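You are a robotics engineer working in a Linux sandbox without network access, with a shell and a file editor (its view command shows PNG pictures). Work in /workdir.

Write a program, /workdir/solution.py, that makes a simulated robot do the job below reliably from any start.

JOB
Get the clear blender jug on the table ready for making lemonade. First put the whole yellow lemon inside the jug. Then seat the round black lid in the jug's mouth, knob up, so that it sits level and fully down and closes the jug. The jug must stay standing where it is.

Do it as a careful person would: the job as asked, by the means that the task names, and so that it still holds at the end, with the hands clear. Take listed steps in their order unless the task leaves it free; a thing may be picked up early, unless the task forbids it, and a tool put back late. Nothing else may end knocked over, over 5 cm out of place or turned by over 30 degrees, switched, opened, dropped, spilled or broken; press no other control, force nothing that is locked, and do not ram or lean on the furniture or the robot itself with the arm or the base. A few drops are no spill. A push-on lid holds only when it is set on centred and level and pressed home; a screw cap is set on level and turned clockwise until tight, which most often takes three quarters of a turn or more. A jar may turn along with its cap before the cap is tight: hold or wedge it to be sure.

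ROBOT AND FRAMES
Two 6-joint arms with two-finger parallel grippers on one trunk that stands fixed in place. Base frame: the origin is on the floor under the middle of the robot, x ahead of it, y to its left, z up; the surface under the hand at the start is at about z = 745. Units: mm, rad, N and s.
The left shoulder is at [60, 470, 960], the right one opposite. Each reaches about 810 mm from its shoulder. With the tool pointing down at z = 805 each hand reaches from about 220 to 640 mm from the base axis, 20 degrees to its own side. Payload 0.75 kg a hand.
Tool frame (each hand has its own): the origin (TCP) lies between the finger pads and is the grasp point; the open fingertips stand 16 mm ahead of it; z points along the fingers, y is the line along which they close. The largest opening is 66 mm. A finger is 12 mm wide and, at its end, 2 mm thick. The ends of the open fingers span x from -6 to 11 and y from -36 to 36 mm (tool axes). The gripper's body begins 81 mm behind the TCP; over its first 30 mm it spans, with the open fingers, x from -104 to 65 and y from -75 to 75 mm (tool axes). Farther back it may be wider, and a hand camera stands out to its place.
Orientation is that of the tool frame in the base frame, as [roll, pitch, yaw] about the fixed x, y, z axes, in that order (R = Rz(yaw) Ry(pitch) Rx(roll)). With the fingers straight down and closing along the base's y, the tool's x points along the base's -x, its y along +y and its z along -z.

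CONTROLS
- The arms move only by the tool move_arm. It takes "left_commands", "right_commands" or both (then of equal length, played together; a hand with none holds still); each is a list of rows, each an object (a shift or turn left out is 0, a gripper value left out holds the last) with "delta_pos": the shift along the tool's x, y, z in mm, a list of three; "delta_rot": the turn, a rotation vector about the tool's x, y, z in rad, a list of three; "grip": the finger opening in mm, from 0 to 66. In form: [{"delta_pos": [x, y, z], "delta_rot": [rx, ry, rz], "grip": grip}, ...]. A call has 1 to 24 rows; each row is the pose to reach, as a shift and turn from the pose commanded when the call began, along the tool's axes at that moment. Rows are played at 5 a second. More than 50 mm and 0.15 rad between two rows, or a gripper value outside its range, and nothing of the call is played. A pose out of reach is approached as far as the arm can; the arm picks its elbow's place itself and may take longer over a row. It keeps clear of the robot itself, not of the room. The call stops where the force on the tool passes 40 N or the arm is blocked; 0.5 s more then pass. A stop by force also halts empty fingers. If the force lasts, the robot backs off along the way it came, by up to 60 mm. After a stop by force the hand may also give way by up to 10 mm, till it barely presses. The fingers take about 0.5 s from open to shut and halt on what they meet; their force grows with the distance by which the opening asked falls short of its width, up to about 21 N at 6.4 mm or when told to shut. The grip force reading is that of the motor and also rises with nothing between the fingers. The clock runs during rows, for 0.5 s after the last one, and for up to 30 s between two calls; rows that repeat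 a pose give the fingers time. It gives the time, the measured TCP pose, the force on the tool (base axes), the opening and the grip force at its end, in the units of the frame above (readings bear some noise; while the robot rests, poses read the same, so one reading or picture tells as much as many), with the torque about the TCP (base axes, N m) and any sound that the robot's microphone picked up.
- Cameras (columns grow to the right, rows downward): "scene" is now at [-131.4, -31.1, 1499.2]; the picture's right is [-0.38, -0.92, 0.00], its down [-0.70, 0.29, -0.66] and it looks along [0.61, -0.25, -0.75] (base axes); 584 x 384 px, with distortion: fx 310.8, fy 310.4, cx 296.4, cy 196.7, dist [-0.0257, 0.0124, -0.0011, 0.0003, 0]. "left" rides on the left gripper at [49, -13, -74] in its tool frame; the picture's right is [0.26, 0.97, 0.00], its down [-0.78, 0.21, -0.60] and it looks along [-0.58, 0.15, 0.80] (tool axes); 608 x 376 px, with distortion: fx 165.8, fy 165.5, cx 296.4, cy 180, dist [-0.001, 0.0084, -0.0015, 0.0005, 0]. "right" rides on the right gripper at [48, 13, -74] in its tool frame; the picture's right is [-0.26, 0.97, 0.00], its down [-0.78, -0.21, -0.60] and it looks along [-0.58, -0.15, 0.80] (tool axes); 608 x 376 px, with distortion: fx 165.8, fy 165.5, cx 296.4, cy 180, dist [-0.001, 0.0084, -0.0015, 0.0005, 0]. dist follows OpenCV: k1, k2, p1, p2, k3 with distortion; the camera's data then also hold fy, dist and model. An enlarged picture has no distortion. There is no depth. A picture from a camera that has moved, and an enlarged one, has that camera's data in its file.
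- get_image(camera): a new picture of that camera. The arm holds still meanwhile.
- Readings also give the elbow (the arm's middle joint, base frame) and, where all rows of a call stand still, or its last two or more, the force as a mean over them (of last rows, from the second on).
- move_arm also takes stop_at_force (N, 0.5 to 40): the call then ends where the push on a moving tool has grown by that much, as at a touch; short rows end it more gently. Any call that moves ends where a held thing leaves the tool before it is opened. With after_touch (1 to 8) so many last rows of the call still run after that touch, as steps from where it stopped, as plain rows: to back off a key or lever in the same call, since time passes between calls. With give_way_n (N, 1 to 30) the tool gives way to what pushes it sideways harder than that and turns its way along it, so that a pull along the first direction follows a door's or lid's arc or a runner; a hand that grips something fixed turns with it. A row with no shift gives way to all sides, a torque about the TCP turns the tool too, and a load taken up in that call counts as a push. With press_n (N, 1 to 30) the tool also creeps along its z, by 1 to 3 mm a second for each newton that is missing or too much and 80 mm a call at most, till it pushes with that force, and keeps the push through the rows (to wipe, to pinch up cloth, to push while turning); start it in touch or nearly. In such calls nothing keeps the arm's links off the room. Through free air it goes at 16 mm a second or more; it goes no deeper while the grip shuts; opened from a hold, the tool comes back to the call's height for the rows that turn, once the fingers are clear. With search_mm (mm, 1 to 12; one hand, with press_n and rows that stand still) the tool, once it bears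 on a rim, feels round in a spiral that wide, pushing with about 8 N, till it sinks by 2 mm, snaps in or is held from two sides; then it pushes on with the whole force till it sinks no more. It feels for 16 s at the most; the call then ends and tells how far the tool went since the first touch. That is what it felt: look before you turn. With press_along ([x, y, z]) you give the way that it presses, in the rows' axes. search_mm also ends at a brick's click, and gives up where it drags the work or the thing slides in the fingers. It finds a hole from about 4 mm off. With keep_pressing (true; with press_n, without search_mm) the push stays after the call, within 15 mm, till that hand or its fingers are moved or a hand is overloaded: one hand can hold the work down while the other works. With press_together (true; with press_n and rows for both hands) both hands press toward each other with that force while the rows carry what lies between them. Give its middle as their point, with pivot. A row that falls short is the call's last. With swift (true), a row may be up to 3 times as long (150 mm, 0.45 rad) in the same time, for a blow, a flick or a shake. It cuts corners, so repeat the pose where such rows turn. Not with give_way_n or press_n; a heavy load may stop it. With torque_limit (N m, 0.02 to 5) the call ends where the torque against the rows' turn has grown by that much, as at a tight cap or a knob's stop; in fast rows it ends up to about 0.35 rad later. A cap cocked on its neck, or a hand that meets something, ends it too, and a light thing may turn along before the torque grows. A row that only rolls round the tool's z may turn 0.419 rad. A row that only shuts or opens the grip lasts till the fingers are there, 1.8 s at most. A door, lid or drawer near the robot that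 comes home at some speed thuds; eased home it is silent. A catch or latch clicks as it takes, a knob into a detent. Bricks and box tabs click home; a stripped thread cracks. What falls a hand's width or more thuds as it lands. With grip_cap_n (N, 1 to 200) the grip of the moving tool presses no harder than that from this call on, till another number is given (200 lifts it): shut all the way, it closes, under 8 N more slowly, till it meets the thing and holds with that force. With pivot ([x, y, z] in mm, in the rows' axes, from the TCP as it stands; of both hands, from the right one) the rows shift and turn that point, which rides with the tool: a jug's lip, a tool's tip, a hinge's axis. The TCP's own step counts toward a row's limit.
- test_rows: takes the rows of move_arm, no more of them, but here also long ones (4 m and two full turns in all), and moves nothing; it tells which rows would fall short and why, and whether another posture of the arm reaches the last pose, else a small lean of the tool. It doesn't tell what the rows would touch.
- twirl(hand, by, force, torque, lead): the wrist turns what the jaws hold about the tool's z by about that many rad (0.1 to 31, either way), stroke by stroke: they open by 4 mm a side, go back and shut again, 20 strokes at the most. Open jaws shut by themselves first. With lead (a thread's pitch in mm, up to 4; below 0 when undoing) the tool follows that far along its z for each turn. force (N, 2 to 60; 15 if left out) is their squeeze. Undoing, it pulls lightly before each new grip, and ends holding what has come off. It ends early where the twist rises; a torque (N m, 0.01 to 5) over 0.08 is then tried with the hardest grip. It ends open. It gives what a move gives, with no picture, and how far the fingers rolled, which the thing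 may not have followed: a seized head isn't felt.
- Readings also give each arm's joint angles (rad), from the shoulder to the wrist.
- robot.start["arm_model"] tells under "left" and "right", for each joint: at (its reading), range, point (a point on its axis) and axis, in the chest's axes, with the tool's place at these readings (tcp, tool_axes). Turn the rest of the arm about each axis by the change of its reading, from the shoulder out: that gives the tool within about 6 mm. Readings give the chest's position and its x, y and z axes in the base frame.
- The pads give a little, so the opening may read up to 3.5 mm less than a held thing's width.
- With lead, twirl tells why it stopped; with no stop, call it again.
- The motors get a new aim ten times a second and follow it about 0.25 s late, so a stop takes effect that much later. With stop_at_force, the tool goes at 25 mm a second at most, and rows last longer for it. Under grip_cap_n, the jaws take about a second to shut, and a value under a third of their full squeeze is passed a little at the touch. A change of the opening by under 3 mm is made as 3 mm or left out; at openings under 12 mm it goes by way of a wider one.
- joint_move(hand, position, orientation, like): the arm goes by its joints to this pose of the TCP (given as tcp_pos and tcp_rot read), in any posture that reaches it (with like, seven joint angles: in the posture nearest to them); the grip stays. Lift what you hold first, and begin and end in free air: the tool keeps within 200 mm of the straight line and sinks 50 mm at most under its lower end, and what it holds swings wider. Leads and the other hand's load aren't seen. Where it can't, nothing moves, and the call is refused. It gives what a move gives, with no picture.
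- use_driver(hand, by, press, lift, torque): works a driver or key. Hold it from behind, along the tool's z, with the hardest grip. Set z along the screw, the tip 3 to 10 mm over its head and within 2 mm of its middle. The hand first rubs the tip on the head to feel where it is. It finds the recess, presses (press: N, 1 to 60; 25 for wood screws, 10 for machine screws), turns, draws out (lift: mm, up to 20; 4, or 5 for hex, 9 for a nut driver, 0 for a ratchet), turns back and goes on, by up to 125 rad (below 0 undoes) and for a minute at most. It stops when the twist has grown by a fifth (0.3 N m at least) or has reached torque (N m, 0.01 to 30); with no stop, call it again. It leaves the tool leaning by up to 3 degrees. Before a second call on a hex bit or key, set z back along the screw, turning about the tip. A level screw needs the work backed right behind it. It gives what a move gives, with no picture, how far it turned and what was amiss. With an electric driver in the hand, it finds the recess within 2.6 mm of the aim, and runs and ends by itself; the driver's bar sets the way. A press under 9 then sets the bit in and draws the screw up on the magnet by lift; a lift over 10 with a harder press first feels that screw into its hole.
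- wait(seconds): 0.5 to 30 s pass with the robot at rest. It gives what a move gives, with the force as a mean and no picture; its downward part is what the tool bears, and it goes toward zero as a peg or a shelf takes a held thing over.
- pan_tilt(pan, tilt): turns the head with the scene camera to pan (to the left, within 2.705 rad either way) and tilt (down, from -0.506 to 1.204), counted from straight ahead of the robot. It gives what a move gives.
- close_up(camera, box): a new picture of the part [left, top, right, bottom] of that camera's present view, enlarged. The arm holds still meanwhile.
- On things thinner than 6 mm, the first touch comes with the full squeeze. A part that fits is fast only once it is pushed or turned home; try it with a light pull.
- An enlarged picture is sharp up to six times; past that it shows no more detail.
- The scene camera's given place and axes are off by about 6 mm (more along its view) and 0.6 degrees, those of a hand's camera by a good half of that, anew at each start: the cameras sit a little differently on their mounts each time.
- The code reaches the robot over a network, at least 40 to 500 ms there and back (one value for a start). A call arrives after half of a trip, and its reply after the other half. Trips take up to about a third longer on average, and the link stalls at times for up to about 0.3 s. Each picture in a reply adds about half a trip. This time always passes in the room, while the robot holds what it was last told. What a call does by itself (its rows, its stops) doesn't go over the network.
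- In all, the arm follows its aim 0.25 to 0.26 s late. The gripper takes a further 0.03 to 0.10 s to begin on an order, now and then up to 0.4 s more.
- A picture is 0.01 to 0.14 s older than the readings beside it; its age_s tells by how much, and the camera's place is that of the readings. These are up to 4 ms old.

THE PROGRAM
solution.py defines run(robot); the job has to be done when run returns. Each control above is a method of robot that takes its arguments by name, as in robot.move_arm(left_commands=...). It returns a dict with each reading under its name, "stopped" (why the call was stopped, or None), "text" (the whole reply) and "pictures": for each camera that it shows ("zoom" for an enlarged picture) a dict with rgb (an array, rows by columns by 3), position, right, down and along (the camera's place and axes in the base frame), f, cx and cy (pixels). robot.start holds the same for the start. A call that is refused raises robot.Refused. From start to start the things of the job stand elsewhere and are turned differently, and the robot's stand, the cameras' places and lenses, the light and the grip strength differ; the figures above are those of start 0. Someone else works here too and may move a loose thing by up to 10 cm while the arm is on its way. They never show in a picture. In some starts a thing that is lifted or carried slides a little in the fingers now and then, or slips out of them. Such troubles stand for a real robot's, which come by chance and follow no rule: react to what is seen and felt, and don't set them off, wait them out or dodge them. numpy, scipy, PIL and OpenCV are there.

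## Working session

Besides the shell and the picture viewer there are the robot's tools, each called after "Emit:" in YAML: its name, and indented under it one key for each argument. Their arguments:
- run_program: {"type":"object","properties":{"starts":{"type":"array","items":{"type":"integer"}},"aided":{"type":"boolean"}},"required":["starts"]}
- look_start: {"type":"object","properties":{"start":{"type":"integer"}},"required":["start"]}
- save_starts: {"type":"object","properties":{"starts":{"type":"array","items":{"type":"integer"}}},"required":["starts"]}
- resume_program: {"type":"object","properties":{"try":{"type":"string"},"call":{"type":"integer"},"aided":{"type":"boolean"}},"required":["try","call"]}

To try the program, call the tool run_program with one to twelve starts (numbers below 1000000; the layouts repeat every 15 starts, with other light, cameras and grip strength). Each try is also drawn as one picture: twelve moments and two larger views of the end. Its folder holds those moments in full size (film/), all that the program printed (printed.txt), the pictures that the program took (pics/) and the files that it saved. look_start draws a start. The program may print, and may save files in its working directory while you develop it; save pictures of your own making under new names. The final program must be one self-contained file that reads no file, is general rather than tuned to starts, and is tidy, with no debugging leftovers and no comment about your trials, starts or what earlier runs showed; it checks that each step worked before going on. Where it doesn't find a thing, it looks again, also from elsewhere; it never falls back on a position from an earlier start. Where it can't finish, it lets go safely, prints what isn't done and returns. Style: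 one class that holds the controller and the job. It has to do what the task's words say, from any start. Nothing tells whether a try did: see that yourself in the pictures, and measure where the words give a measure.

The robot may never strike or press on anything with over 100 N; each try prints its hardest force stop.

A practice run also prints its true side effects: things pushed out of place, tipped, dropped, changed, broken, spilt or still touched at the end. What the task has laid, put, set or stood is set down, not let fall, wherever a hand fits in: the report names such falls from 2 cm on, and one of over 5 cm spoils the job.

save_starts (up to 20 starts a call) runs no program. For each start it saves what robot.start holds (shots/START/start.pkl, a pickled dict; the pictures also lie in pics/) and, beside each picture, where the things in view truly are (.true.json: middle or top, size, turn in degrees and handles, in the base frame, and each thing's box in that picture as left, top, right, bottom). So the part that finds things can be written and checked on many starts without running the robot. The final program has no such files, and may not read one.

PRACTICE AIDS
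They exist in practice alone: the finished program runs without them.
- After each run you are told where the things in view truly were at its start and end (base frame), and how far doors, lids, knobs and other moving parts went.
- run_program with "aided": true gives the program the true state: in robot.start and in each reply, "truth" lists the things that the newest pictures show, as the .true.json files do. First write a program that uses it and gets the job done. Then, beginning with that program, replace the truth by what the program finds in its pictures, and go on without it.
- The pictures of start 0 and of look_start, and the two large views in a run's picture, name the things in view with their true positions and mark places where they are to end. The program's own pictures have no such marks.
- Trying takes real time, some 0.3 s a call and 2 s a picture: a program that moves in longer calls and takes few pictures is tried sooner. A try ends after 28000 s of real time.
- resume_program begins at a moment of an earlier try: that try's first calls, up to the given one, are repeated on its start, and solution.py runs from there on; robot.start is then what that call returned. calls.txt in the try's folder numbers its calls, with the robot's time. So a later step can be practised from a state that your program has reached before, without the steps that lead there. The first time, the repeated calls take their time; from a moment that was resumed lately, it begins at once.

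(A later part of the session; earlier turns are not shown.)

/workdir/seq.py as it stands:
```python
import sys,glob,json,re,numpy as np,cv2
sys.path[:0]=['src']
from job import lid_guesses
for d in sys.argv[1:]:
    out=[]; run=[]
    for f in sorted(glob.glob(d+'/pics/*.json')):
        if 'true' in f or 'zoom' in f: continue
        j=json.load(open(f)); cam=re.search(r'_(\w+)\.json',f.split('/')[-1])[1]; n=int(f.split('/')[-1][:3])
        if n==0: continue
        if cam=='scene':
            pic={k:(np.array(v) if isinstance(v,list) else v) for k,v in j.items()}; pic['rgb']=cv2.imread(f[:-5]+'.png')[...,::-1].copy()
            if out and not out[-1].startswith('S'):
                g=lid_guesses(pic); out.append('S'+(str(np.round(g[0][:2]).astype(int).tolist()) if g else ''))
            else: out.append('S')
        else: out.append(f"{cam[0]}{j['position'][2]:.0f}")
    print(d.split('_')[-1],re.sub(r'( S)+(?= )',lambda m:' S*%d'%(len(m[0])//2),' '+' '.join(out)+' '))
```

Emit:
run_program:
  starts: [300,301,302,303,304,305,306,307,308,309,310,311]

```text
start 300: the program ran to its end; ended at 175 s after 161 calls; force stops 0; side effects: none; picture: runs/023_start300/film.png
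truly, at the start (base frame, mm): lemon middle [261.0, -7.0, 773.0], turned -161.0 degrees; blender jug middle [263.0, -168.0, 848.0], turned 92.0 degrees; blender lid middle [544.0, -64.0, 764.0], turned -47.0 degrees; empty cherry can middle [380.0, 400.0, 806.0], turned -40.0 degrees; label maker q key middle [352.0, 325.0, 774.0], slid to -0.0 (shut 0.0, open 2.0); label maker a key middle [332.0, 315.0, 774.0], slid to -0.0 (shut 0.0, open 2.0); label maker clear key middle [288.0, 305.0, 774.0], slid to -0.0 (shut 0.0, open 2.0); label maker w key middle [352.0, 305.0, 774.0], slid to -0.0 (shut 0.0, open 2.0); label maker z key middle [312.0, 295.0, 774.0], slid to -0.0 (shut 0.0, open 2.0); label maker s key middle [332.0, 295.0, 774.0], slid to -0.0 (shut 0.0, open 2.0); label maker e key middle [352.0, 285.0, 774.0], slid to -0.0 (shut 0.0, open 2.0); label maker x key middle [312.0, 275.0, 774.0], slid to -0.0 (shut 0.0, open 2.0); label maker d key middle [332.0, 275.0, 774.0], slid to -0.0 (shut 0.0, open 2.0); label maker r key middle [352.0, 265.0, 774.0], slid to -0.0 (shut 0.0, open 2.0); label maker c key middle [312.0, 255.0, 774.0], slid to -0.0 (shut 0.0, open 2.0); label maker f key middle [332.0, 255.0, 774.0], slid to -0.0 (shut 0.0, open 2.0)
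truly, at the end (base frame, mm): lemon middle [235.0, -191.0, 812.0], turned 21.0 degrees; blender jug middle [263.0, -168.0, 848.0], turned 92.0 degrees; blender lid middle [262.0, -191.0, 957.0], turned -27.0 degrees; empty cherry can middle [380.0, 400.0, 806.0], turned -40.0 degrees; label maker q key middle [352.0, 325.0, 774.0], slid to -0.0 (shut 0.0, open 2.0); label maker a key middle [332.0, 315.0, 774.0], slid to -0.0 (shut 0.0, open 2.0); label maker w key middle [352.0, 305.0, 774.0], slid to -0.0 (shut 0.0, open 2.0); label maker clear key middle [288.0, 305.0, 774.0], slid to -0.0 (shut 0.0, open 2.0); label maker s key middle [332.0, 295.0, 774.0], slid to -0.0 (shut 0.0, open 2.0); label maker z key middle [312.0, 295.0, 774.0], slid to -0.0 (shut 0.0, open 2.0); label maker e key middle [352.0, 285.0, 774.0], slid to -0.0 (shut 0.0, open 2.0); label maker d key middle [332.0, 275.0, 774.0], slid to -0.0 (shut 0.0, open 2.0); label maker x key middle [312.0, 275.0, 774.0], slid to -0.0 (shut 0.0, open 2.0); label maker r key middle [352.0, 265.0, 774.0], slid to -0.0 (shut 0.0, open 2.0); label maker f key middle [332.0, 255.0, 774.0], slid to -0.0 (shut 0.0, open 2.0); label maker c key middle [312.0, 255.0, 774.0], slid to -0.0 (shut 0.0, open 2.0)
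truly, parts that move: label maker q key slides from 0 (shut) to 2 (open) mm: -0 at the start, -0 to -0 on the way, -0 at the end; label maker a key slides from 0 (shut) to 2 (open) mm: -0 at the start, -0 to -0 on the way, -0 at the end; label maker clear key slides from 0 (shut) to 2 (open) mm: -0 at the start, -0 to -0 on the way, -0 at the end; label maker w key slides from 0 (shut) to 2 (open) mm: -0 at the start, -0 to -0 on the way, -0 at the end; label maker z key slides from 0 (shut) to 2 (open) mm: -0 at the start, -0 to -0 on the way, -0 at the end; label maker s key slides from 0 (shut) to 2 (open) mm: -0 at the start, -0 to -0 on the way, -0 at the end; label maker e key slides from 0 (shut) to 2 (open) mm: -0 at the start, -0 to -0 on the way, -0 at the end; label maker x key slides from 0 (shut) to 2 (open) mm: -0 at the start, -0 to -0 on the way, -0 at the end
Done: the lemon is in the jug and the lid is seated.

start 301: the program ran to its end; ended at 149 s after 147 calls; force stops 0; side effects: none; picture: runs/023_start301/film.png
truly, at the start (base frame, mm): lemon middle [266.0, -18.0, 773.0], turned -42.0 degrees; blender jug middle [287.0, -195.0, 848.0], turned -177.0 degrees; blender lid middle [542.0, -58.0, 764.0], turned -41.0 degrees; empty cherry can middle [380.0, 400.0, 806.0], turned -40.0 degrees; label maker q key middle [352.0, 325.0, 774.0], slid to -0.0 (shut 0.0, open 2.0); label maker a key middle [332.0, 315.0, 774.0], slid to -0.0 (shut 0.0, open 2.0); label maker w key middle [352.0, 305.0, 774.0], slid to -0.0 (shut 0.0, open 2.0); label maker s key middle [332.0, 295.0, 774.0], slid to -0.0 (shut 0.0, open 2.0); label maker e key middle [352.0, 285.0, 774.0], slid to -0.0 (shut 0.0, open 2.0); label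 maker z key middle [312.0, 295.0, 774.0], slid to -0.0 (shut 0.0, open 2.0); label maker clear key middle [288.0, 305.0, 774.0], slid to -0.0 (shut 0.0, open 2.0); label maker d key middle [332.0, 275.0, 774.0], slid to -0.0 (shut 0.0, open 2.0); label maker r key middle [352.0, 265.0, 774.0], slid to -0.0 (shut 0.0, open 2.0); label maker x key middle [312.0, 275.0, 774.0], slid to -0.0 (shut 0.0, open 2.0); label maker f key middle [332.0, 255.0, 774.0], slid to -0.0 (shut 0.0, open 2.0); label maker t key middle [352.0, 245.0, 774.0], slid to -0.0 (shut 0.0, open 2.0)
truly, at the end (base frame, mm): lemon middle [308.0, -167.0, 802.0], turned -156.0 degrees; blender jug middle [287.0, -195.0, 848.0], turned -177.0 degrees; blender lid middle [312.0, -192.0, 957.0], turned -58.0 degrees; empty cherry can middle [380.0, 400.0, 806.0], turned -40.0 degrees; label maker q key middle [352.0, 325.0, 774.0], slid to -0.0 (shut 0.0, open 2.0); label maker a key middle [332.0, 315.0, 774.0], slid to -0.0 (shut 0.0, open 2.0); label maker w key middle [352.0, 305.0, 774.0], slid to -0.0 (shut 0.0, open 2.0); label maker clear key middle [288.0, 305.0, 774.0], slid to -0.0 (shut 0.0, open 2.0); label maker s key middle [332.0, 295.0, 774.0], slid to -0.0 (shut 0.0, open 2.0); label maker z key middle [312.0, 295.0, 774.0], slid to -0.0 (shut 0.0, open 2.0); label maker e key middle [352.0, 285.0, 774.0], slid to -0.0 (shut 0.0, open 2.0); label maker d key middle [332.0, 275.0, 774.0], slid to -0.0 (shut 0.0, open 2.0); label maker x key middle [312.0, 275.0, 774.0], slid to -0.0 (shut 0.0, open 2.0); label maker r key middle [352.0, 265.0, 774.0], slid to -0.0 (shut 0.0, open 2.0); label maker f key middle [332.0, 255.0, 774.0], slid to -0.0 (shut 0.0, open 2.0); label maker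 c key middle [312.0, 255.0, 774.0], slid to -0.0 (shut 0.0, open 2.0)
truly, parts that move: label maker q key slides from 0 (shut) to 2 (open) mm: -0 at the start, -0 to -0 on the way, -0 at the end; label maker a key slides from 0 (shut) to 2 (open) mm: -0 at the start, -0 to -0 on the way, -0 at the end; label maker w key slides from 0 (shut) to 2 (open) mm: -0 at the start, -0 to -0 on the way, -0 at the end; label maker s key slides from 0 (shut) to 2 (open) mm: -0 at the start, -0 to -0 on the way, -0 at the end; label maker e key slides from 0 (shut) to 2 (open) mm: -0 at the start, -0 to -0 on the way, -0 at the end; label maker z key slides from 0 (shut) to 2 (open) mm: -0 at the start, -0 to -0 on the way, -0 at the end; label maker clear key slides from 0 (shut) to 2 (open) mm: -0 at the start, -0 to -0 on the way, -0 at the end; label maker d key slides from 0 (shut) to 2 (open) mm: -0 at the start, -0 to -0 on the way, -0 at the end
Done: the lemon is in the jug and the lid is seated.

start 302: the program ran to its end; ended at 209 s after 181 calls; force stops 0; side effects: none; picture: runs/023_start302/film.png
truly, at the start (base frame, mm): lemon middle [484.0, 149.0, 773.0], turned 91.0 degrees; blender jug middle [331.0, -71.0, 848.0], turned -148.0 degrees; blender lid middle [584.0, -157.0, 764.0], turned -89.0 degrees
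truly, at the end (base frame, mm): lemon middle [352.0, -72.0, 807.0], turned 85.0 degrees; blender jug middle [331.0, -71.0, 848.0], turned -148.0 degrees; blender lid middle [353.0, -56.0, 957.0], turned -52.0 degrees
truly, parts that move: label maker print key slides from 0 (shut) to 2 (open) mm: -0 at the start, -0 to -0 on the way, -0 at the end; label maker l key slides from 0 (shut) to 2 (open) mm: -0 at the start, -0 to -0 on the way, -0 at the end; label maker p key slides from 0 (shut) to 2 (open) mm: -0 at the start, -0 to -0 on the way, -0 at the end; label maker m key slides from 0 (shut) to 2 (open) mm: -0 at the start, -0 to -0 on the way, -0 at the end; label maker k key slides from 0 (shut) to 2 (open) mm: -0 at the start, -0 to -0 on the way, -0 at the end; label maker o key slides from 0 (shut) to 2 (open) mm: -0 at the start, -0 to -0 on the way, -0 at the end; label maker n key slides from 0 (shut) to 2 (open) mm: -0 at the start, -0 to -0 on the way, -0 at the end; label maker j key slides from 0 (shut) to 2 (open) mm: -0 at the start, -0 to -0 on the way, -0 at the end
Done: the lemon is in the jug and the lid is seated.

start 303: the program ran to its end; ended at 192 s after 141 calls; force stops 0; side effects: none; picture: runs/023_start303/film.png
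truly, at the start (base frame, mm): lemon middle [410.0, 17.0, 773.0], turned -175.0 degrees; blender jug middle [293.0, -175.0, 848.0], turned 70.0 degrees; blender lid middle [582.0, -181.0, 764.0], turned 141.0 degrees; empty cherry can middle [380.0, 400.0, 806.0], turned -40.0 degrees; label maker q key middle [352.0, 325.0, 774.0], slid to -0.0 (shut 0.0, open 2.0); label maker a key middle [332.0, 315.0, 774.0], slid to -0.0 (shut 0.0, open 2.0); label maker clear key middle [288.0, 305.0, 774.0], slid to -0.0 (shut 0.0, open 2.0); label maker w key middle [352.0, 305.0, 774.0], slid to -0.0 (shut 0.0, open 2.0); label maker z key middle [312.0, 295.0, 774.0], slid to -0.0 (shut 0.0, open 2.0); label maker s key middle [332.0, 295.0, 774.0], slid to -0.0 (shut 0.0, open 2.0); label maker e key middle [352.0, 285.0, 774.0], slid to -0.0 (shut 0.0, open 2.0); label maker x key middle [312.0, 275.0, 774.0], slid to -0.0 (shut 0.0, open 2.0); label maker d key middle [332.0, 275.0, 774.0], slid to -0.0 (shut 0.0, open 2.0); label maker r key middle [352.0, 265.0, 774.0], slid to -0.0 (shut 0.0, open 2.0); label maker c key middle [312.0, 255.0, 774.0], slid to -0.0 (shut 0.0, open 2.0)
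truly, at the end (base frame, mm): lemon middle [262.0, -184.0, 802.0], turned -107.0 degrees; blender jug middle [293.0, -175.0, 848.0], turned 71.0 degrees; blender lid middle [283.0, -197.0, 957.0], turned 163.0 degrees; empty cherry can middle [380.0, 400.0, 806.0], turned -40.0 degrees; label maker q key middle [352.0, 325.0, 774.0], slid to -0.0 (shut 0.0, open 2.0); label maker a key middle [332.0, 315.0, 774.0], slid to -0.0 (shut 0.0, open 2.0); label maker w key middle [352.0, 305.0, 774.0], slid to -0.0 (shut 0.0, open 2.0); label maker clear key middle [288.0, 305.0, 774.0], slid to -0.0 (shut 0.0, open 2.0); label maker s key middle [332.0, 295.0, 774.0], slid to -0.0 (shut 0.0, open 2.0); label maker z key middle [312.0, 295.0, 774.0], slid to -0.0 (shut 0.0, open 2.0); label maker e key middle [352.0, 285.0, 774.0], slid to -0.0 (shut 0.0, open 2.0); label maker d key middle [332.0, 275.0, 774.0], slid to -0.0 (shut 0.0, open 2.0); label maker x key middle [312.0, 275.0, 774.0], slid to -0.0 (shut 0.0, open 2.0); label maker r key middle [352.0, 265.0, 774.0], slid to -0.0 (shut 0.0, open 2.0); label maker f key middle [332.0, 255.0, 774.0], slid to -0.0 (shut 0.0, open 2.0); label maker c key middle [312.0, 255.0, 774.0], slid to -0.0 (shut 0.0, open 2.0)
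truly, parts that move: label maker q key slides from 0 (shut) to 2 (open) mm: -0 at the start, -0 to -0 on the way, -0 at the end; label maker a key slides from 0 (shut) to 2 (open) mm: -0 at the start, -0 to -0 on the way, -0 at the end; label maker clear key slides from 0 (shut) to 2 (open) mm: -0 at the start, -0 to -0 on the way, -0 at the end; label maker w key slides from 0 (shut) to 2 (open) mm: -0 at the start, -0 to -0 on the way, -0 at the end; label maker z key slides from 0 (shut) to 2 (open) mm: -0 at the start, -0 to -0 on the way, -0 at the end; label maker s key slides from 0 (shut) to 2 (open) mm: -0 at the start, -0 to -0 on the way, -0 at the end; label maker e key slides from 0 (shut) to 2 (open) mm: -0 at the start, -0 to -0 on the way, -0 at the end; label maker x key slides from 0 (shut) to 2 (open) mm: -0 at the start, -0 to -0 on the way, -0 at the end
Done: the lemon is in the jug and the lid is seated.

start 304: the program ran to its end; ended at 160 s after 150 calls; force stops 0; side effects: none; picture: runs/023_start304/film.png
truly, at the start (base frame, mm): lemon middle [304.0, 70.0, 773.0], turned 144.0 degrees; blender jug middle [359.0, -132.0, 848.0], turned -81.0 degrees; blender lid middle [562.0, -172.0, 764.0], turned -102.0 degrees; label maker print key middle [338.0, 215.0, 774.0], slid to -0.0 (shut 0.0, open 2.0); label maker l key middle [382.0, 205.0, 774.0], slid to -0.0 (shut 0.0, open 2.0); label maker p key middle [402.0, 195.0, 774.0], slid to -0.0 (shut 0.0, open 2.0); label maker m key middle [362.0, 225.0, 774.0], slid to -0.0 (shut 0.0, open 2.0); label maker k key middle [382.0, 225.0, 774.0], slid to -0.0 (shut 0.0, open 2.0); label maker o key middle [402.0, 215.0, 774.0], slid to -0.0 (shut 0.0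, open 2.0); label maker n key middle [362.0, 245.0, 774.0], slid to -0.0 (shut 0.0, open 2.0); label maker j key middle [382.0, 245.0, 774.0], slid to -0.0 (shut 0.0, open 2.0); label maker i key middle [402.0, 235.0, 774.0], slid to -0.0 (shut 0.0, open 2.0); label maker b key middle [362.0, 265.0, 774.0], slid to -0.0 (shut 0.0, open 2.0); label maker u key middle [402.0, 255.0, 774.0], slid to -0.0 (shut 0.0, open 2.0); label maker h key middle [382.0, 265.0, 774.0], slid to -0.0 (shut 0.0, open 2.0); label maker space key middle [338.0, 285.0, 774.0], slid to -0.0 (shut 0.0, open 2.0)
truly, at the end (base frame, mm): lemon middle [370.0, -124.0, 803.0], turned 43.0 degrees; blender jug middle [359.0, -132.0, 848.0], turned -81.0 degrees; blender lid middle [356.0, -110.0, 957.0], turned -83.0 degrees; empty cherry can middle [430.0, 450.0, 806.0], turned -40.0 degrees; label maker clear key middle [338.0, 355.0, 774.0], slid to -0.0 (shut 0.0, open 2.0); label maker a key middle [382.0, 365.0, 774.0], slid to -0.0 (shut 0.0, open 2.0); label maker q key middle [402.0, 375.0, 774.0], slid to -0.0 (shut 0.0, open 2.0); label maker z key middle [362.0, 345.0, 774.0], slid to -0.0 (shut 0.0, open 2.0); label maker s key middle [382.0, 345.0, 774.0], slid to -0.0 (shut 0.0, open 2.0); label maker w key middle [402.0, 355.0, 774.0], slid to -0.0 (shut 0.0, open 2.0); label maker x key middle [362.0, 325.0, 774.0], slid to -0.0 (shut 0.0, open 2.0); label maker e key middle [402.0, 335.0, 774.0], slid to -0.0 (shut 0.0, open 2.0); label maker d key middle [382.0, 325.0, 774.0], slid to -0.0 (shut 0.0, open 2.0); label maker c key middle [362.0, 305.0, 774.0], slid to -0.0 (shut 0.0, open 2.0); label maker r key middle [402.0, 315.0, 774.0], slid to -0.0 (shut 0.0, open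 2.0); label maker f key middle [382.0, 305.0, 774.0], slid to -0.0 (shut 0.0, open 2.0)
truly, parts that move: label maker print key slides from 0 (shut) to 2 (open) mm: -0 at the start, -0 to -0 on the way, -0 at the end; label maker l key slides from 0 (shut) to 2 (open) mm: -0 at the start, -0 to -0 on the way, -0 at the end; label maker p key slides from 0 (shut) to 2 (open) mm: -0 at the start, -0 to -0 on the way, -0 at the end; label maker m key slides from 0 (shut) to 2 (open) mm: -0 at the start, -0 to -0 on the way, -0 at the end; label maker k key slides from 0 (shut) to 2 (open) mm: -0 at the start, -0 to -0 on the way, -0 at the end; label maker o key slides from 0 (shut) to 2 (open) mm: -0 at the start, -0 to -0 on the way, -0 at the end; label maker n key slides from 0 (shut) to 2 (open) mm: -0 at the start, -0 to -0 on the way, -0 at the end; label maker j key slides from 0 (shut) to 2 (open) mm: -0 at the start, -0 to -0 on the way, -0 at the end
Done: the lemon is in the jug and the lid is seated.

start 305: the program ran to its end; ended at 205 s after 146 calls; force stops 0; side effects: none; picture: runs/023_start305/film.png
truly, at the start (base frame, mm): lemon middle [357.0, 100.0, 773.0], turned -106.0 degrees; blender jug middle [330.0, -135.0, 848.0], turned -80.0 degrees; blender lid middle [625.0, -67.0, 764.0], turned -15.0 degrees; label maker print key middle [338.0, 215.0, 774.0], slid to -0.0 (shut 0.0, open 2.0); label maker l key middle [382.0, 205.0, 774.0], slid to -0.0 (shut 0.0, open 2.0); label maker p key middle [402.0, 195.0, 774.0], slid to -0.0 (shut 0.0, open 2.0); label maker m key middle [362.0, 225.0, 774.0], slid to -0.0 (shut 0.0, open 2.0); label maker k key middle [382.0, 225.0, 774.0], slid to -0.0 (shut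 0.0, open 2.0); label maker o key middle [402.0, 215.0, 774.0], slid to -0.0 (shut 0.0, open 2.0); label maker n key middle [362.0, 245.0, 774.0], slid to -0.0 (shut 0.0, open 2.0); label maker j key middle [382.0, 245.0, 774.0], slid to -0.0 (shut 0.0, open 2.0); label maker i key middle [402.0, 235.0, 774.0], slid to -0.0 (shut 0.0, open 2.0); label maker b key middle [362.0, 265.0, 774.0], slid to -0.0 (shut 0.0, open 2.0); label maker h key middle [382.0, 265.0, 774.0], slid to -0.0 (shut 0.0, open 2.0); label maker u key middle [402.0, 255.0, 774.0], slid to -0.0 (shut 0.0, open 2.0); label maker space key middle [338.0, 285.0, 774.0], slid to -0.0 (shut 0.0, open 2.0)
truly, at the end (base frame, mm): lemon middle [302.0, -119.0, 804.0], turned 100.0 degrees; blender jug middle [330.0, -135.0, 848.0], turned -80.0 degrees; blender lid middle [326.0, -108.0, 957.0], turned 5.0 degrees; empty cherry can middle [430.0, 450.0, 806.0], turned -40.0 degrees; label maker clear key middle [338.0, 355.0, 774.0], slid to -0.0 (shut 0.0, open 2.0); label maker a key middle [382.0, 365.0, 774.0], slid to -0.0 (shut 0.0, open 2.0); label maker q key middle [402.0, 375.0, 774.0], slid to -0.0 (shut 0.0, open 2.0); label maker z key middle [362.0, 345.0, 774.0], slid to -0.0 (shut 0.0, open 2.0); label maker s key middle [382.0, 345.0, 774.0], slid to -0.0 (shut 0.0, open 2.0); label maker w key middle [402.0, 355.0, 774.0], slid to -0.0 (shut 0.0, open 2.0); label maker x key middle [362.0, 325.0, 774.0], slid to -0.0 (shut 0.0, open 2.0); label maker d key middle [382.0, 325.0, 774.0], slid to -0.0 (shut 0.0, open 2.0); label maker c key middle [362.0, 305.0, 774.0], slid to -0.0 (shut 0.0, open 2.0); label maker f key middle [382.0, 305.0, 774.0], slid to -0.0 (shut 0.0, open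 2.0); label maker space key middle [338.0, 285.0, 774.0], slid to -0.0 (shut 0.0, open 2.0); label maker v key middle [362.0, 285.0, 774.0], slid to -0.0 (shut 0.0, open 2.0)
truly, parts that move: label maker print key slides from 0 (shut) to 2 (open) mm: -0 at the start, -0 to -0 on the way, -0 at the end; label maker l key slides from 0 (shut) to 2 (open) mm: -0 at the start, -0 to -0 on the way, -0 at the end; label maker p key slides from 0 (shut) to 2 (open) mm: -0 at the start, -0 to -0 on the way, -0 at the end; label maker m key slides from 0 (shut) to 2 (open) mm: -0 at the start, -0 to -0 on the way, -0 at the end; label maker k key slides from 0 (shut) to 2 (open) mm: -0 at the start, -0 to -0 on the way, -0 at the end; label maker o key slides from 0 (shut) to 2 (open) mm: -0 at the start, -0 to -0 on the way, -0 at the end; label maker n key slides from 0 (shut) to 2 (open) mm: -0 at the start, -0 to -0 on the way, -0 at the end; label maker j key slides from 0 (shut) to 2 (open) mm: -0 at the start, -0 to -0 on the way, -0 at the end
Done: the lemon is in the jug and the lid is seated.

start 306: the program ran to its end; ended at 176 s after 158 calls; force stops 0; side effects: none; picture: runs/023_start306/film.png
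truly, at the start (base frame, mm): lemon middle [318.0, 13.0, 773.0], turned 10.0 degrees; blender jug middle [361.0, -139.0, 848.0], turned -163.0 degrees; blender lid middle [693.0, -185.0, 764.0], turned -16.0 degrees; empty cherry can middle [430.0, 450.0, 806.0], turned -40.0 degrees; label maker clear key middle [338.0, 355.0, 774.0], slid to -0.0 (shut 0.0, open 2.0); label maker a key middle [382.0, 365.0, 774.0], slid to -0.0 (shut 0.0, open 2.0); label maker q key middle [402.0, 375.0, 774.0], slid to -0.0 (shut 0.0, open 2.0); label maker z key middle [362.0, 345.0, 774.0], slid to -0.0 (shut 0.0, open 2.0); label maker s key middle [382.0, 345.0, 774.0], slid to -0.0 (shut 0.0, open 2.0); label maker w key middle [402.0, 355.0, 774.0], slid to -0.0 (shut 0.0, open 2.0); label maker x key middle [362.0, 325.0, 774.0], slid to -0.0 (shut 0.0, open 2.0); label maker d key middle [382.0, 325.0, 774.0], slid to -0.0 (shut 0.0, open 2.0); label maker e key middle [402.0, 335.0, 774.0], slid to -0.0 (shut 0.0, open 2.0); label maker c key middle [362.0, 305.0, 774.0], slid to -0.0 (shut 0.0, open 2.0); label maker f key middle [382.0, 305.0, 774.0], slid to -0.0 (shut 0.0, open 2.0); label maker r key middle [402.0, 315.0, 774.0], slid to -0.0 (shut 0.0, open 2.0)
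truly, at the end (base frame, mm): lemon middle [395.0, -158.0, 802.0], turned 39.0 degrees; blender jug middle [361.0, -140.0, 848.0], turned -163.0 degrees; blender lid middle [385.0, -130.0, 957.0], turned 2.0 degrees; empty cherry can middle [430.0, 450.0, 806.0], turned -40.0 degrees; label maker clear key middle [338.0, 355.0, 774.0], slid to -0.0 (shut 0.0, open 2.0); label maker a key middle [382.0, 365.0, 774.0], slid to -0.0 (shut 0.0, open 2.0); label maker q key middle [402.0, 375.0, 774.0], slid to -0.0 (shut 0.0, open 2.0); label maker z key middle [362.0, 345.0, 774.0], slid to -0.0 (shut 0.0, open 2.0); label maker s key middle [382.0, 345.0, 774.0], slid to -0.0 (shut 0.0, open 2.0); label maker w key middle [402.0, 355.0, 774.0], slid to -0.0 (shut 0.0, open 2.0); label maker x key middle [362.0, 325.0, 774.0], slid to -0.0 (shut 0.0, open 2.0); label maker d key middle [382.0, 325.0, 774.0], slid to -0.0 (shut 0.0, open 2.0); label maker e key middle [402.0, 335.0, 774.0], slid to -0.0 (shut 0.0, open 2.0); label maker c key middle [362.0, 305.0, 774.0], slid to -0.0 (shut 0.0, open 2.0); label maker r key middle [402.0, 315.0, 774.0], slid to -0.0 (shut 0.0, open 2.0); label maker f key middle [382.0, 305.0, 774.0], slid to -0.0 (shut 0.0, open 2.0)
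truly, parts that move: label maker clear key slides from 0 (shut) to 2 (open) mm: -0 at the start, -0 to -0 on the way, -0 at the end; label maker a key slides from 0 (shut) to 2 (open) mm: -0 at the start, -0 to -0 on the way, -0 at the end; label maker q key slides from 0 (shut) to 2 (open) mm: -0 at the start, -0 to -0 on the way, -0 at the end; label maker z key slides from 0 (shut) to 2 (open) mm: -0 at the start, -0 to -0 on the way, -0 at the end; label maker s key slides from 0 (shut) to 2 (open) mm: -0 at the start, -0 to -0 on the way, -0 at the end; label maker w key slides from 0 (shut) to 2 (open) mm: -0 at the start, -0 to -0 on the way, -0 at the end; label maker x key slides from 0 (shut) to 2 (open) mm: -0 at the start, -0 to -0 on the way, -0 at the end; label maker d key slides from 0 (shut) to 2 (open) mm: -0 at the start, -0 to -0 on the way, -0 at the end
Done: the lemon is in the jug and the lid is seated.

start 307: the program ran to its end; ended at 224 s after 189 calls; force stops 0; side effects: none; picture: runs/023_start307/film.png
truly, at the start (base frame, mm): lemon middle [420.0, 0.0, 773.0], turned 168.0 degrees; blender jug middle [285.0, -156.0, 848.0], turned 93.0 degrees; blender lid middle [671.0, -189.0, 764.0], turned 86.0 degrees; empty cherry can middle [380.0, 400.0, 806.0], turned -40.0 degrees; label maker q key middle [352.0, 325.0, 774.0], slid to -0.0 (shut 0.0, open 2.0); label maker a key middle [332.0, 315.0, 774.0], slid to -0.0 (shut 0.0, open 2.0); label maker clear key middle [288.0, 305.0, 774.0], slid to -0.0 (shut 0.0, open 2.0); label maker w key middle [352.0, 305.0, 774.0], slid to -0.0 (shut 0.0, open 2.0); label maker z key middle [312.0, 295.0, 774.0], slid to -0.0 (shut 0.0, open 2.0); label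 maker s key middle [332.0, 295.0, 774.0], slid to -0.0 (shut 0.0, open 2.0); label maker e key middle [352.0, 285.0, 774.0], slid to -0.0 (shut 0.0, open 2.0); label maker x key middle [312.0, 275.0, 774.0], slid to -0.0 (shut 0.0, open 2.0); label maker d key middle [332.0, 275.0, 774.0], slid to -0.0 (shut 0.0, open 2.0); label maker r key middle [352.0, 265.0, 774.0], slid to -0.0 (shut 0.0, open 2.0); label maker c key middle [312.0, 255.0, 774.0], slid to -0.0 (shut 0.0, open 2.0); label maker f key middle [332.0, 255.0, 774.0], slid to -0.0 (shut 0.0, open 2.0)
truly, at the end (base frame, mm): lemon middle [269.0, -200.0, 802.0], turned 127.0 degrees; blender jug middle [285.0, -156.0, 848.0], turned 93.0 degrees; blender lid middle [287.0, -178.0, 957.0], turned 95.0 degrees; empty cherry can middle [380.0, 400.0, 806.0], turned -40.0 degrees; label maker q key middle [352.0, 325.0, 774.0], slid to -0.0 (shut 0.0, open 2.0); label maker a key middle [332.0, 315.0, 774.0], slid to -0.0 (shut 0.0, open 2.0); label maker w key middle [352.0, 305.0, 774.0], slid to -0.0 (shut 0.0, open 2.0); label maker clear key middle [288.0, 305.0, 774.0], slid to -0.0 (shut 0.0, open 2.0); label maker s key middle [332.0, 295.0, 774.0], slid to -0.0 (shut 0.0, open 2.0); label maker z key middle [312.0, 295.0, 774.0], slid to -0.0 (shut 0.0, open 2.0); label maker d key middle [332.0, 275.0, 774.0], slid to -0.0 (shut 0.0, open 2.0); label maker x key middle [312.0, 275.0, 774.0], slid to -0.0 (shut 0.0, open 2.0); label maker f key middle [332.0, 255.0, 774.0], slid to -0.0 (shut 0.0, open 2.0); label maker c key middle [312.0, 255.0, 774.0], slid to -0.0 (shut 0.0, open 2.0); label maker v key middle [312.0, 235.0, 774.0], slid to -0.0 (shut 0.0, open 2.0); label maker space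 key middle [288.0, 235.0, 774.0], slid to -0.0 (shut 0.0, open 2.0)
truly, parts that move: label maker q key slides from 0 (shut) to 2 (open) mm: -0 at the start, -0 to -0 on the way, -0 at the end; label maker a key slides from 0 (shut) to 2 (open) mm: -0 at the start, -0 to -0 on the way, -0 at the end; label maker clear key slides from 0 (shut) to 2 (open) mm: -0 at the start, -0 to -0 on the way, -0 at the end; label maker w key slides from 0 (shut) to 2 (open) mm: -0 at the start, -0 to -0 on the way, -0 at the end; label maker z key slides from 0 (shut) to 2 (open) mm: -0 at the start, -0 to -0 on the way, -0 at the end; label maker s key slides from 0 (shut) to 2 (open) mm: -0 at the start, -0 to -0 on the way, -0 at the end; label maker e key slides from 0 (shut) to 2 (open) mm: -0 at the start, -0 to -0 on the way, -0 at the end; label maker x key slides from 0 (shut) to 2 (open) mm: -0 at the start, -0 to -0 on the way, -0 at the end
Done: the lemon is in the jug and the lid is seated.

start 308: the program ran to its end; ended at 161 s after 141 calls; force stops 0; side effects: none; picture: runs/023_start308/film.png
truly, at the start (base frame, mm): lemon middle [384.0, -17.0, 773.0], turned -4.0 degrees; blender jug middle [298.0, -208.0, 848.0], turned 155.0 degrees; blender lid middle [654.0, -193.0, 764.0], turned -52.0 degrees; empty cherry can middle [380.0, 400.0, 806.0], turned -40.0 degrees; label maker q key middle [352.0, 325.0, 774.0], slid to -0.0 (shut 0.0, open 2.0); label maker a key middle [332.0, 315.0, 774.0], slid to -0.0 (shut 0.0, open 2.0); label maker clear key middle [288.0, 305.0, 774.0], slid to -0.0 (shut 0.0, open 2.0); label maker w key middle [352.0, 305.0, 774.0], slid to -0.0 (shut 0.0, open 2.0); label maker z key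 middle [312.0, 295.0, 774.0], slid to -0.0 (shut 0.0, open 2.0); label maker s key middle [332.0, 295.0, 774.0], slid to -0.0 (shut 0.0, open 2.0); label maker e key middle [352.0, 285.0, 774.0], slid to -0.0 (shut 0.0, open 2.0); label maker x key middle [312.0, 275.0, 774.0], slid to -0.0 (shut 0.0, open 2.0); label maker d key middle [332.0, 275.0, 774.0], slid to -0.0 (shut 0.0, open 2.0); label maker r key middle [352.0, 265.0, 774.0], slid to -0.0 (shut 0.0, open 2.0); label maker c key middle [312.0, 255.0, 774.0], slid to -0.0 (shut 0.0, open 2.0); label maker f key middle [332.0, 255.0, 774.0], slid to -0.0 (shut 0.0, open 2.0)
truly, at the end (base frame, mm): lemon middle [315.0, -192.0, 803.0], turned -154.0 degrees; blender jug middle [298.0, -207.0, 848.0], turned 155.0 degrees; blender lid middle [321.0, -216.0, 957.0], turned -32.0 degrees; empty cherry can middle [380.0, 400.0, 806.0], turned -40.0 degrees; label maker q key middle [352.0, 325.0, 774.0], slid to -0.0 (shut 0.0, open 2.0); label maker a key middle [332.0, 315.0, 774.0], slid to -0.0 (shut 0.0, open 2.0); label maker w key middle [352.0, 305.0, 774.0], slid to -0.0 (shut 0.0, open 2.0); label maker clear key middle [288.0, 305.0, 774.0], slid to -0.0 (shut 0.0, open 2.0); label maker s key middle [332.0, 295.0, 774.0], slid to -0.0 (shut 0.0, open 2.0); label maker z key middle [312.0, 295.0, 774.0], slid to -0.0 (shut 0.0, open 2.0); label maker e key middle [352.0, 285.0, 774.0], slid to -0.0 (shut 0.0, open 2.0); label maker d key middle [332.0, 275.0, 774.0], slid to -0.0 (shut 0.0, open 2.0); label maker x key middle [312.0, 275.0, 774.0], slid to -0.0 (shut 0.0, open 2.0); label maker r key middle [352.0, 265.0, 774.0], slid to -0.0 (shut 0.0, open 2.0); label maker f key middle [332.0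, 255.0, 774.0], slid to -0.0 (shut 0.0, open 2.0); label maker c key middle [312.0, 255.0, 774.0], slid to -0.0 (shut 0.0, open 2.0)
truly, parts that move: label maker q key slides from 0 (shut) to 2 (open) mm: -0 at the start, -0 to -0 on the way, -0 at the end; label maker a key slides from 0 (shut) to 2 (open) mm: -0 at the start, -0 to -0 on the way, -0 at the end; label maker clear key slides from 0 (shut) to 2 (open) mm: -0 at the start, -0 to -0 on the way, -0 at the end; label maker w key slides from 0 (shut) to 2 (open) mm: -0 at the start, -0 to -0 on the way, -0 at the end; label maker z key slides from 0 (shut) to 2 (open) mm: -0 at the start, -0 to -0 on the way, -0 at the end; label maker s key slides from 0 (shut) to 2 (open) mm: -0 at the start, -0 to -0 on the way, -0 at the end; label maker e key slides from 0 (shut) to 2 (open) mm: -0 at the start, -0 to -0 on the way, -0 at the end; label maker x key slides from 0 (shut) to 2 (open) mm: -0 at the start, -0 to -0 on the way, -0 at the end
Done: the lemon is in the jug and the lid is seated.

start 309: the program ran to its end; ended at 248 s after 178 calls; force stops 0; side effects: none; picture: runs/023_start309/film.png
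truly, at the start (base frame, mm): lemon middle [524.0, 163.0, 773.0], turned -90.0 degrees; blender jug middle [359.0, -20.0, 848.0], turned 169.0 degrees; blender lid middle [552.0, -197.0, 764.0], turned -63.0 degrees
truly, at the end (base frame, mm): lemon middle [393.0, -37.0, 804.0], turned -93.0 degrees; blender jug middle [360.0, -20.0, 848.0], turned 169.0 degrees; blender lid middle [383.0, -23.0, 957.0], turned -105.0 degrees
truly, parts that move: label maker print key slides from 0 (shut) to 2 (open) mm: -0 at the start, -0 to -0 on the way, -0 at the end; label maker l key slides from 0 (shut) to 2 (open) mm: -0 at the start, -0 to -0 on the way, -0 at the end; label maker p key slides from 0 (shut) to 2 (open) mm: -0 at the start, -0 to -0 on the way, -0 at the end; label maker m key slides from 0 (shut) to 2 (open) mm: -0 at the start, -0 to -0 on the way, -0 at the end; label maker k key slides from 0 (shut) to 2 (open) mm: -0 at the start, -0 to -0 on the way, -0 at the end; label maker o key slides from 0 (shut) to 2 (open) mm: -0 at the start, -0 to -0 on the way, -0 at the end; label maker n key slides from 0 (shut) to 2 (open) mm: -0 at the start, -0 to -0 on the way, -0 at the end; label maker j key slides from 0 (shut) to 2 (open) mm: -0 at the start, -0 to -0 on the way, -0 at the end
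Done: the lemon is in the jug and the lid is seated.

start 310: the program ran to its end; ended at 231 s after 190 calls; force stops 0; side effects: none; picture: runs/023_start310/film.png
truly, at the start (base frame, mm): lemon middle [576.0, 69.0, 773.0], turned -39.0 degrees; blender jug middle [380.0, -25.0, 848.0], turned 77.0 degrees; blender lid middle [615.0, -138.0, 764.0], turned -167.0 degrees
truly, at the end (base frame, mm): lemon middle [400.0, -56.0, 802.0], turned -120.0 degrees; blender jug middle [380.0, -25.0, 848.0], turned 77.0 degrees; blender lid middle [373.0, -49.0, 957.0], turned -145.0 degrees
truly, parts that move: label maker p key slides from 0 (shut) to 2 (open) mm: -0 at the start, -0 to -0 on the way, -0 at the end; label maker l key slides from 0 (shut) to 2 (open) mm: -0 at the start, -0 to -0 on the way, -0 at the end; label maker o key slides from 0 (shut) to 2 (open) mm: -0 at the start, -0 to -0 on the way, -0 at the end; label maker k key slides from 0 (shut) to 2 (open) mm: -0 at the start, -0 to -0 on the way, -0 at the end; label maker print key slides from 0 (shut) to 2 (open) mm: -0 at the start, -0 to -0 on the way, -0 at the end; label maker m key slides from 0 (shut) to 2 (open) mm: -0 at the start, -0 to -0 on the way, -0 at the end; label maker i key slides from 0 (shut) to 2 (open) mm: -0 at the start, -0 to -0 on the way, -0 at the end; label maker j key slides from 0 (shut) to 2 (open) mm: -0 at the start, -0 to -0 on the way, -0 at the end
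Done: the lemon is in the jug and the lid is seated.

start 311: the program ran to its end; ended at 187 s after 138 calls; force stops 0; side effects: none; picture: runs/023_start311/film.png
truly, at the start (base frame, mm): lemon middle [366.0, 43.0, 773.0], turned 119.0 degrees; blender jug middle [370.0, -115.0, 848.0], turned -169.0 degrees; blender lid middle [602.0, -99.0, 764.0], turned -43.0 degrees; label maker print key middle [338.0, 215.0, 774.0], slid to -0.0 (shut 0.0, open 2.0); label maker l key middle [382.0, 205.0, 774.0], slid to -0.0 (shut 0.0, open 2.0); label maker p key middle [402.0, 195.0, 774.0], slid to -0.0 (shut 0.0, open 2.0); label maker m key middle [362.0, 225.0, 774.0], slid to -0.0 (shut 0.0, open 2.0); label maker k key middle [382.0, 225.0, 774.0], slid to -0.0 (shut 0.0, open 2.0); label maker o key middle [402.0, 215.0, 774.0], slid to -0.0 (shut 0.0, open 2.0); label maker n key middle [362.0, 245.0, 774.0], slid to -0.0 (shut 0.0, open 2.0); label maker j key middle [382.0, 245.0, 774.0], slid to -0.0 (shut 0.0, open 2.0); label maker i key middle [402.0, 235.0, 774.0], slid to -0.0 (shut 0.0, open 2.0); label maker b key middle [362.0, 265.0, 774.0], slid to -0.0 (shut 0.0, open 2.0); label maker h key middle [382.0, 265.0, 774.0], slid to -0.0 (shut 0.0, open 2.0); label maker u key middle [402.0, 255.0, 774.0], slid to -0.0 (shut 0.0, open 2.0); label maker space key middle [338.0, 285.0, 774.0], slid to -0.0 (shut 0.0, open 2.0)
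truly, at the end (base frame, mm): lemon middle [391.0, -86.0, 803.0], turned 2.0 degrees; blender jug middle [371.0, -115.0, 848.0], turned -169.0 degrees; blender lid middle [396.0, -107.0, 957.0], turned -59.0 degrees; empty cherry can middle [430.0, 450.0, 806.0], turned -40.0 degrees; label maker clear key middle [338.0, 355.0, 774.0], slid to -0.0 (shut 0.0, open 2.0); label maker a key middle [382.0, 365.0, 774.0], slid to -0.0 (shut 0.0, open 2.0); label maker q key middle [402.0, 375.0, 774.0], slid to -0.0 (shut 0.0, open 2.0); label maker z key middle [362.0, 345.0, 774.0], slid to -0.0 (shut 0.0, open 2.0); label maker s key middle [382.0, 345.0, 774.0], slid to -0.0 (shut 0.0, open 2.0); label maker w key middle [402.0, 355.0, 774.0], slid to -0.0 (shut 0.0, open 2.0); label maker x key middle [362.0, 325.0, 774.0], slid to -0.0 (shut 0.0, open 2.0); label maker e key middle [402.0, 335.0, 774.0], slid to -0.0 (shut 0.0, open 2.0); label maker d key middle [382.0, 325.0, 774.0], slid to -0.0 (shut 0.0, open 2.0); label maker c key middle [362.0, 305.0, 774.0], slid to -0.0 (shut 0.0, open 2.0); label maker r key middle [402.0, 315.0, 774.0], slid to -0.0 (shut 0.0, open 2.0); label maker f key middle [382.0, 305.0, 774.0], slid to -0.0 (shut 0.0, open 2.0)
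truly, parts that move: label maker print key slides from 0 (shut) to 2 (open) mm: -0 at the start, -0 to -0 on the way, -0 at the end; label maker l key slides from 0 (shut) to 2 (open) mm: -0 at the start, -0 to -0 on the way, -0 at the end; label maker p key slides from 0 (shut) to 2 (open) mm: -0 at the start, -0 to -0 on the way, -0 at the end; label maker m key slides from 0 (shut) to 2 (open) mm: -0 at the start, -0 to -0 on the way, -0 at the end; label maker k key slides from 0 (shut) to 2 (open) mm: -0 at the start, -0 to -0 on the way, -0 at the end; label maker o key slides from 0 (shut) to 2 (open) mm: -0 at the start, -0 to -0 on the way, -0 at the end; label maker n key slides from 0 (shut) to 2 (open) mm: -0 at the start, -0 to -0 on the way, -0 at the end; label maker j key slides from 0 (shut) to 2 (open) mm: -0 at the start, -0 to -0 on the way, -0 at the end
Done: the lemon is in the jug and the lid is seated.
```

Emit:
run_program:
  starts: [312,313,314]

```text
start 312: the program ran to its end; ended at 176 s after 166 calls; force stops 0; side effects: none; picture: runs/024_start312/film.png
truly, at the start (base frame, mm): lemon middle [532.0, 117.0, 773.0], turned 65.0 degrees; blender jug middle [341.0, -24.0, 848.0], turned 44.0 degrees; blender lid middle [648.0, -183.0, 764.0], turned 20.0 degrees
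truly, at the end (base frame, mm): lemon middle [348.0, -48.0, 803.0], turned 91.0 degrees; blender jug middle [341.0, -24.0, 848.0], turned 44.0 degrees; blender lid middle [322.0, -40.0, 957.0], turned 47.0 degrees
truly, parts that move: label maker p key slides from 0 (shut) to 2 (open) mm: -0 at the start, -0 to -0 on the way, -0 at the end; label maker print key slides from 0 (shut) to 2 (open) mm: -0 at the start, -0 to -0 on the way, -0 at the end; label maker l key slides from 0 (shut) to 2 (open) mm: -0 at the start, -0 to -0 on the way, -0 at the end; label maker m key slides from 0 (shut) to 2 (open) mm: -0 at the start, -0 to -0 on the way, -0 at the end; label maker o key slides from 0 (shut) to 2 (open) mm: -0 at the start, -0 to -0 on the way, -0 at the end; label maker k key slides from 0 (shut) to 2 (open) mm: -0 at the start, -0 to -0 on the way, -0 at the end; label maker n key slides from 0 (shut) to 2 (open) mm: -0 at the start, -0 to -0 on the way, -0 at the end; label maker i key slides from 0 (shut) to 2 (open) mm: -0 at the start, -0 to -0 on the way, -0 at the end
Done: the lemon is in the jug and the lid is seated.

start 313: the program ran to its end; ended at 175 s after 143 calls; force stops 0; side effects: none; picture: runs/024_start313/film.png
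truly, at the start (base frame, mm): lemon middle [368.0, -12.0, 773.0], turned 46.0 degrees; blender jug middle [373.0, -171.0, 848.0], turned -15.0 degrees; blender lid middle [658.0, -159.0, 764.0], turned 82.0 degrees; empty cherry can middle [430.0, 450.0, 806.0], turned -40.0 degrees; label maker clear key middle [338.0, 355.0, 774.0], slid to -0.0 (shut 0.0, open 2.0); label maker a key middle [382.0, 365.0, 774.0], slid to -0.0 (shut 0.0, open 2.0); label maker q key middle [402.0, 375.0, 774.0], slid to -0.0 (shut 0.0, open 2.0); label maker z key middle [362.0, 345.0, 774.0], slid to -0.0 (shut 0.0, open 2.0); label maker s key middle [382.0, 345.0, 774.0], slid to -0.0 (shut 0.0, open 2.0); label maker w key middle [402.0, 355.0, 774.0], slid to -0.0 (shut 0.0, open 2.0); label maker x key middle [362.0, 325.0, 774.0], slid to -0.0 (shut 0.0, open 2.0); label maker d key middle [382.0, 325.0, 774.0], slid to -0.0 (shut 0.0, open 2.0); label maker e key middle [402.0, 335.0, 774.0], slid to -0.0 (shut 0.0, open 2.0); label maker c key middle [362.0, 305.0, 774.0], slid to -0.0 (shut 0.0, open 2.0); label maker f key middle [382.0, 305.0, 774.0], slid to -0.0 (shut 0.0, open 2.0); label maker r key middle [402.0, 315.0, 774.0], slid to -0.0 (shut 0.0, open 2.0)
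truly, at the end (base frame, mm): lemon middle [355.0, -191.0, 802.0], turned 29.0 degrees; blender jug middle [373.0, -171.0, 848.0], turned -15.0 degrees; blender lid middle [351.0, -163.0, 957.0], turned 99.0 degrees; empty cherry can middle [430.0, 450.0, 806.0], turned -40.0 degrees; label maker clear key middle [338.0, 355.0, 774.0], slid to -0.0 (shut 0.0, open 2.0); label maker a key middle [382.0, 365.0, 774.0], slid to -0.0 (shut 0.0, open 2.0); label maker q key middle [402.0, 375.0, 774.0], slid to -0.0 (shut 0.0, open 2.0); label maker z key middle [362.0, 345.0, 774.0], slid to -0.0 (shut 0.0, open 2.0); label maker s key middle [382.0, 345.0, 774.0], slid to -0.0 (shut 0.0, open 2.0); label maker w key middle [402.0, 355.0, 774.0], slid to -0.0 (shut 0.0, open 2.0); label maker x key middle [362.0, 325.0, 774.0], slid to -0.0 (shut 0.0, open 2.0); label maker e key middle [402.0, 335.0, 774.0], slid to -0.0 (shut 0.0, open 2.0); label maker d key middle [382.0, 325.0, 774.0], slid to -0.0 (shut 0.0, open 2.0); label maker c key middle [362.0, 305.0, 774.0], slid to -0.0 (shut 0.0, open 2.0); label maker r key middle [402.0, 315.0, 774.0], slid to -0.0 (shut 0.0, open 2.0); label maker f key middle [382.0, 305.0, 774.0], slid to -0.0 (shut 0.0, open 2.0)
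truly, parts that move: label maker clear key slides from 0 (shut) to 2 (open) mm: -0 at the start, -0 to -0 on the way, -0 at the end; label maker a key slides from 0 (shut) to 2 (open) mm: -0 at the start, -0 to -0 on the way, -0 at the end; label maker q key slides from 0 (shut) to 2 (open) mm: -0 at the start, -0 to -0 on the way, -0 at the end; label maker z key slides from 0 (shut) to 2 (open) mm: -0 at the start, -0 to -0 on the way, -0 at the end; label maker s key slides from 0 (shut) to 2 (open) mm: -0 at the start, -0 to -0 on the way, -0 at the end; label maker w key slides from 0 (shut) to 2 (open) mm: -0 at the start, -0 to -0 on the way, -0 at the end; label maker x key slides from 0 (shut) to 2 (open) mm: -0 at the start, -0 to -0 on the way, -0 at the end; label maker d key slides from 0 (shut) to 2 (open) mm: -0 at the start, -0 to -0 on the way, -0 at the end
Done: the lemon is in the jug and the lid is seated.

start 314: the program ran to its end; ended at 206 s after 144 calls; force stops 0; side effects: none; picture: runs/024_start314/film.png
truly, at the start (base frame, mm): lemon middle [577.0, 55.0, 773.0], turned 66.0 degrees; blender jug middle [368.0, -55.0, 848.0], turned 121.0 degrees; blender lid middle [613.0, -235.0, 764.0], turned -81.0 degrees
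truly, at the end (base frame, mm): lemon middle [377.0, -88.0, 804.0], turned -95.0 degrees; blender jug middle [368.0, -56.0, 848.0], turned 121.0 degrees; blender lid middle [380.0, -76.0, 957.0], turned -55.0 degrees
truly, parts that move: label maker p key slides from 0 (shut) to 2 (open) mm: -0 at the start, -0 to -0 on the way, -0 at the end; label maker l key slides from 0 (shut) to 2 (open) mm: -0 at the start, -0 to -0 on the way, -0 at the end; label maker o key slides from 0 (shut) to 2 (open) mm: -0 at the start, -0 to -0 on the way, -0 at the end; label maker print key slides from 0 (shut) to 2 (open) mm: -0 at the start, -0 to -0 on the way, -0 at the end; label maker k key slides from 0 (shut) to 2 (open) mm: -0 at the start, -0 to -0 on the way, -0 at the end; label maker m key slides from 0 (shut) to 2 (open) mm: -0 at the start, -0 to -0 on the way, -0 at the end; label maker i key slides from 0 (shut) to 2 (open) mm: -0 at the start, -0 to -0 on the way, -0 at the end; label maker j key slides from 0 (shut) to 2 (open) mm: -0 at the start, -0 to -0 on the way, -0 at the end
Done: the lemon is in the jug and the lid is seated.
```

```bash
cd /workdir && python3 seq.py runs/023_start3* runs/024_start3* && python3 - <<'E'
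import cv2,numpy as np,glob
t=[]
for d in sorted(glob.glob('runs/023_start3*'))+sorted(glob.glob('runs/024_start3*')):
    im=cv2.resize(cv2.imread(sorted(glob.glob(d+'/pics/*_zoom.png'))[-1]),(380,250))
    cv2.putText(im,d[-3:],(4,18),0,0.6,(0,0,255),2); t.append(im)
while len(t)%4: t.append(np.zeros_like(t[0]))
cv2.imwrite('/tmp/ends.png',np.vstack([np.hstack(t[i:i+4]) for i in range(0,len(t),4)]))
E
```

```text
start300  S*4 l1112 l1021 l916 l900 l884 l871 l867 l1036 S[468, -216] S*9 r1085 r1005 r920 r892 r872 r849 S[820, -320] S*5 
start301  S*4 r1103 r1009 r916 r887 r864 r843 r1108 S[548, -64] S*9 r1083 r1002 r908 r887 r866 r844 S[688, -396] S*4 
start302  S*4 l1105 l1018 l919 l892 l870 l848 l1066 S[756, -24] S*9 r1088 r1010 r923 r896 S[688, -108] S*4 r1052 r967 r870 r847 r830 r815 r811 S[544, -76] S*4 
start303  S*4 r1098 r1007 r909 r885 r863 r840 r1087 S[596, -180] S*9 r1095 r1016 r928 r903 r879 r858 S[656, -376] S*5 
start304  S*4 r1105 r1017 r918 r897 r873 r852 r1108 S[392, 228] S*9 r1099 r1020 r936 r908 r883 r862 S[392, 228] S*5 
start305  S*4 l1104 l1015 l920 l890 l868 l847 l1049 S[736, -52] S*8 r1055 r967 r876 r852 r836 r819 S[660, -284] S*5 
start306  S*4 r1082 r992 r895 r873 r852 r833 r1108 S[392, -136] S*9 r1055 r968 r874 r850 r835 r816 S[752, -332] S*7 
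start307  S*4 l1085 l998 l901 l874 l855 l834 l1035 S[500, -200] S*8 r1062 r981 r891 r865 r846 r828 S[652, -212] S*4 r1078 r997 r909 r883 r863 r843 S[488, -240] S*5 
start308  S*4 r1107 r1020 r922 r897 r874 r853 r1107 S[744, -356] S*9 r1071 r986 r896 r870 r852 r832 S[712, -476] S*5 
start309  S*4 l1103 l1018 l920 l895 l873 l849 l1074 S[536, -188] S*8 r1099 r1016 r931 r908 S[464, -132] S*4 r1077 r996 r906 r882 r861 r843 S[824, -116] S*5 
start310  S*4 l1071 l977 l873 l856 l838 l819 l1067 S[624, -136] S*9 r1072 r986 r897 r872 S[584, -188] S*4 r1095 r1018 r932 r904 r881 r858 S[584, -88] S*5 
start311  S*4 r1102 r1016 r920 r894 r874 r854 r1106 S[604, -104] S*9 r1064 r981 r887 r864 r845 r826 S[772, -544] S*4 
start312  S*4 l1097 l1003 l905 l881 l863 l842 l1080 S[664, -172] S*9 r1072 r990 r898 r874 r856 r836 S[740, -188] S*6 
start313  S*4 r1097 r1006 r912 r886 r866 r843 r1109 S[644, -140] S*9 r1065 r976 r894 r868 r848 r831 S[544, -240] S*5 
start314  S*4 l1104 l1019 l924 l905 l883 l865 l1049 S[620, -236] S*9 r1090 r1013 r925 r898 r875 r854 S[584, -128] S*4 
```

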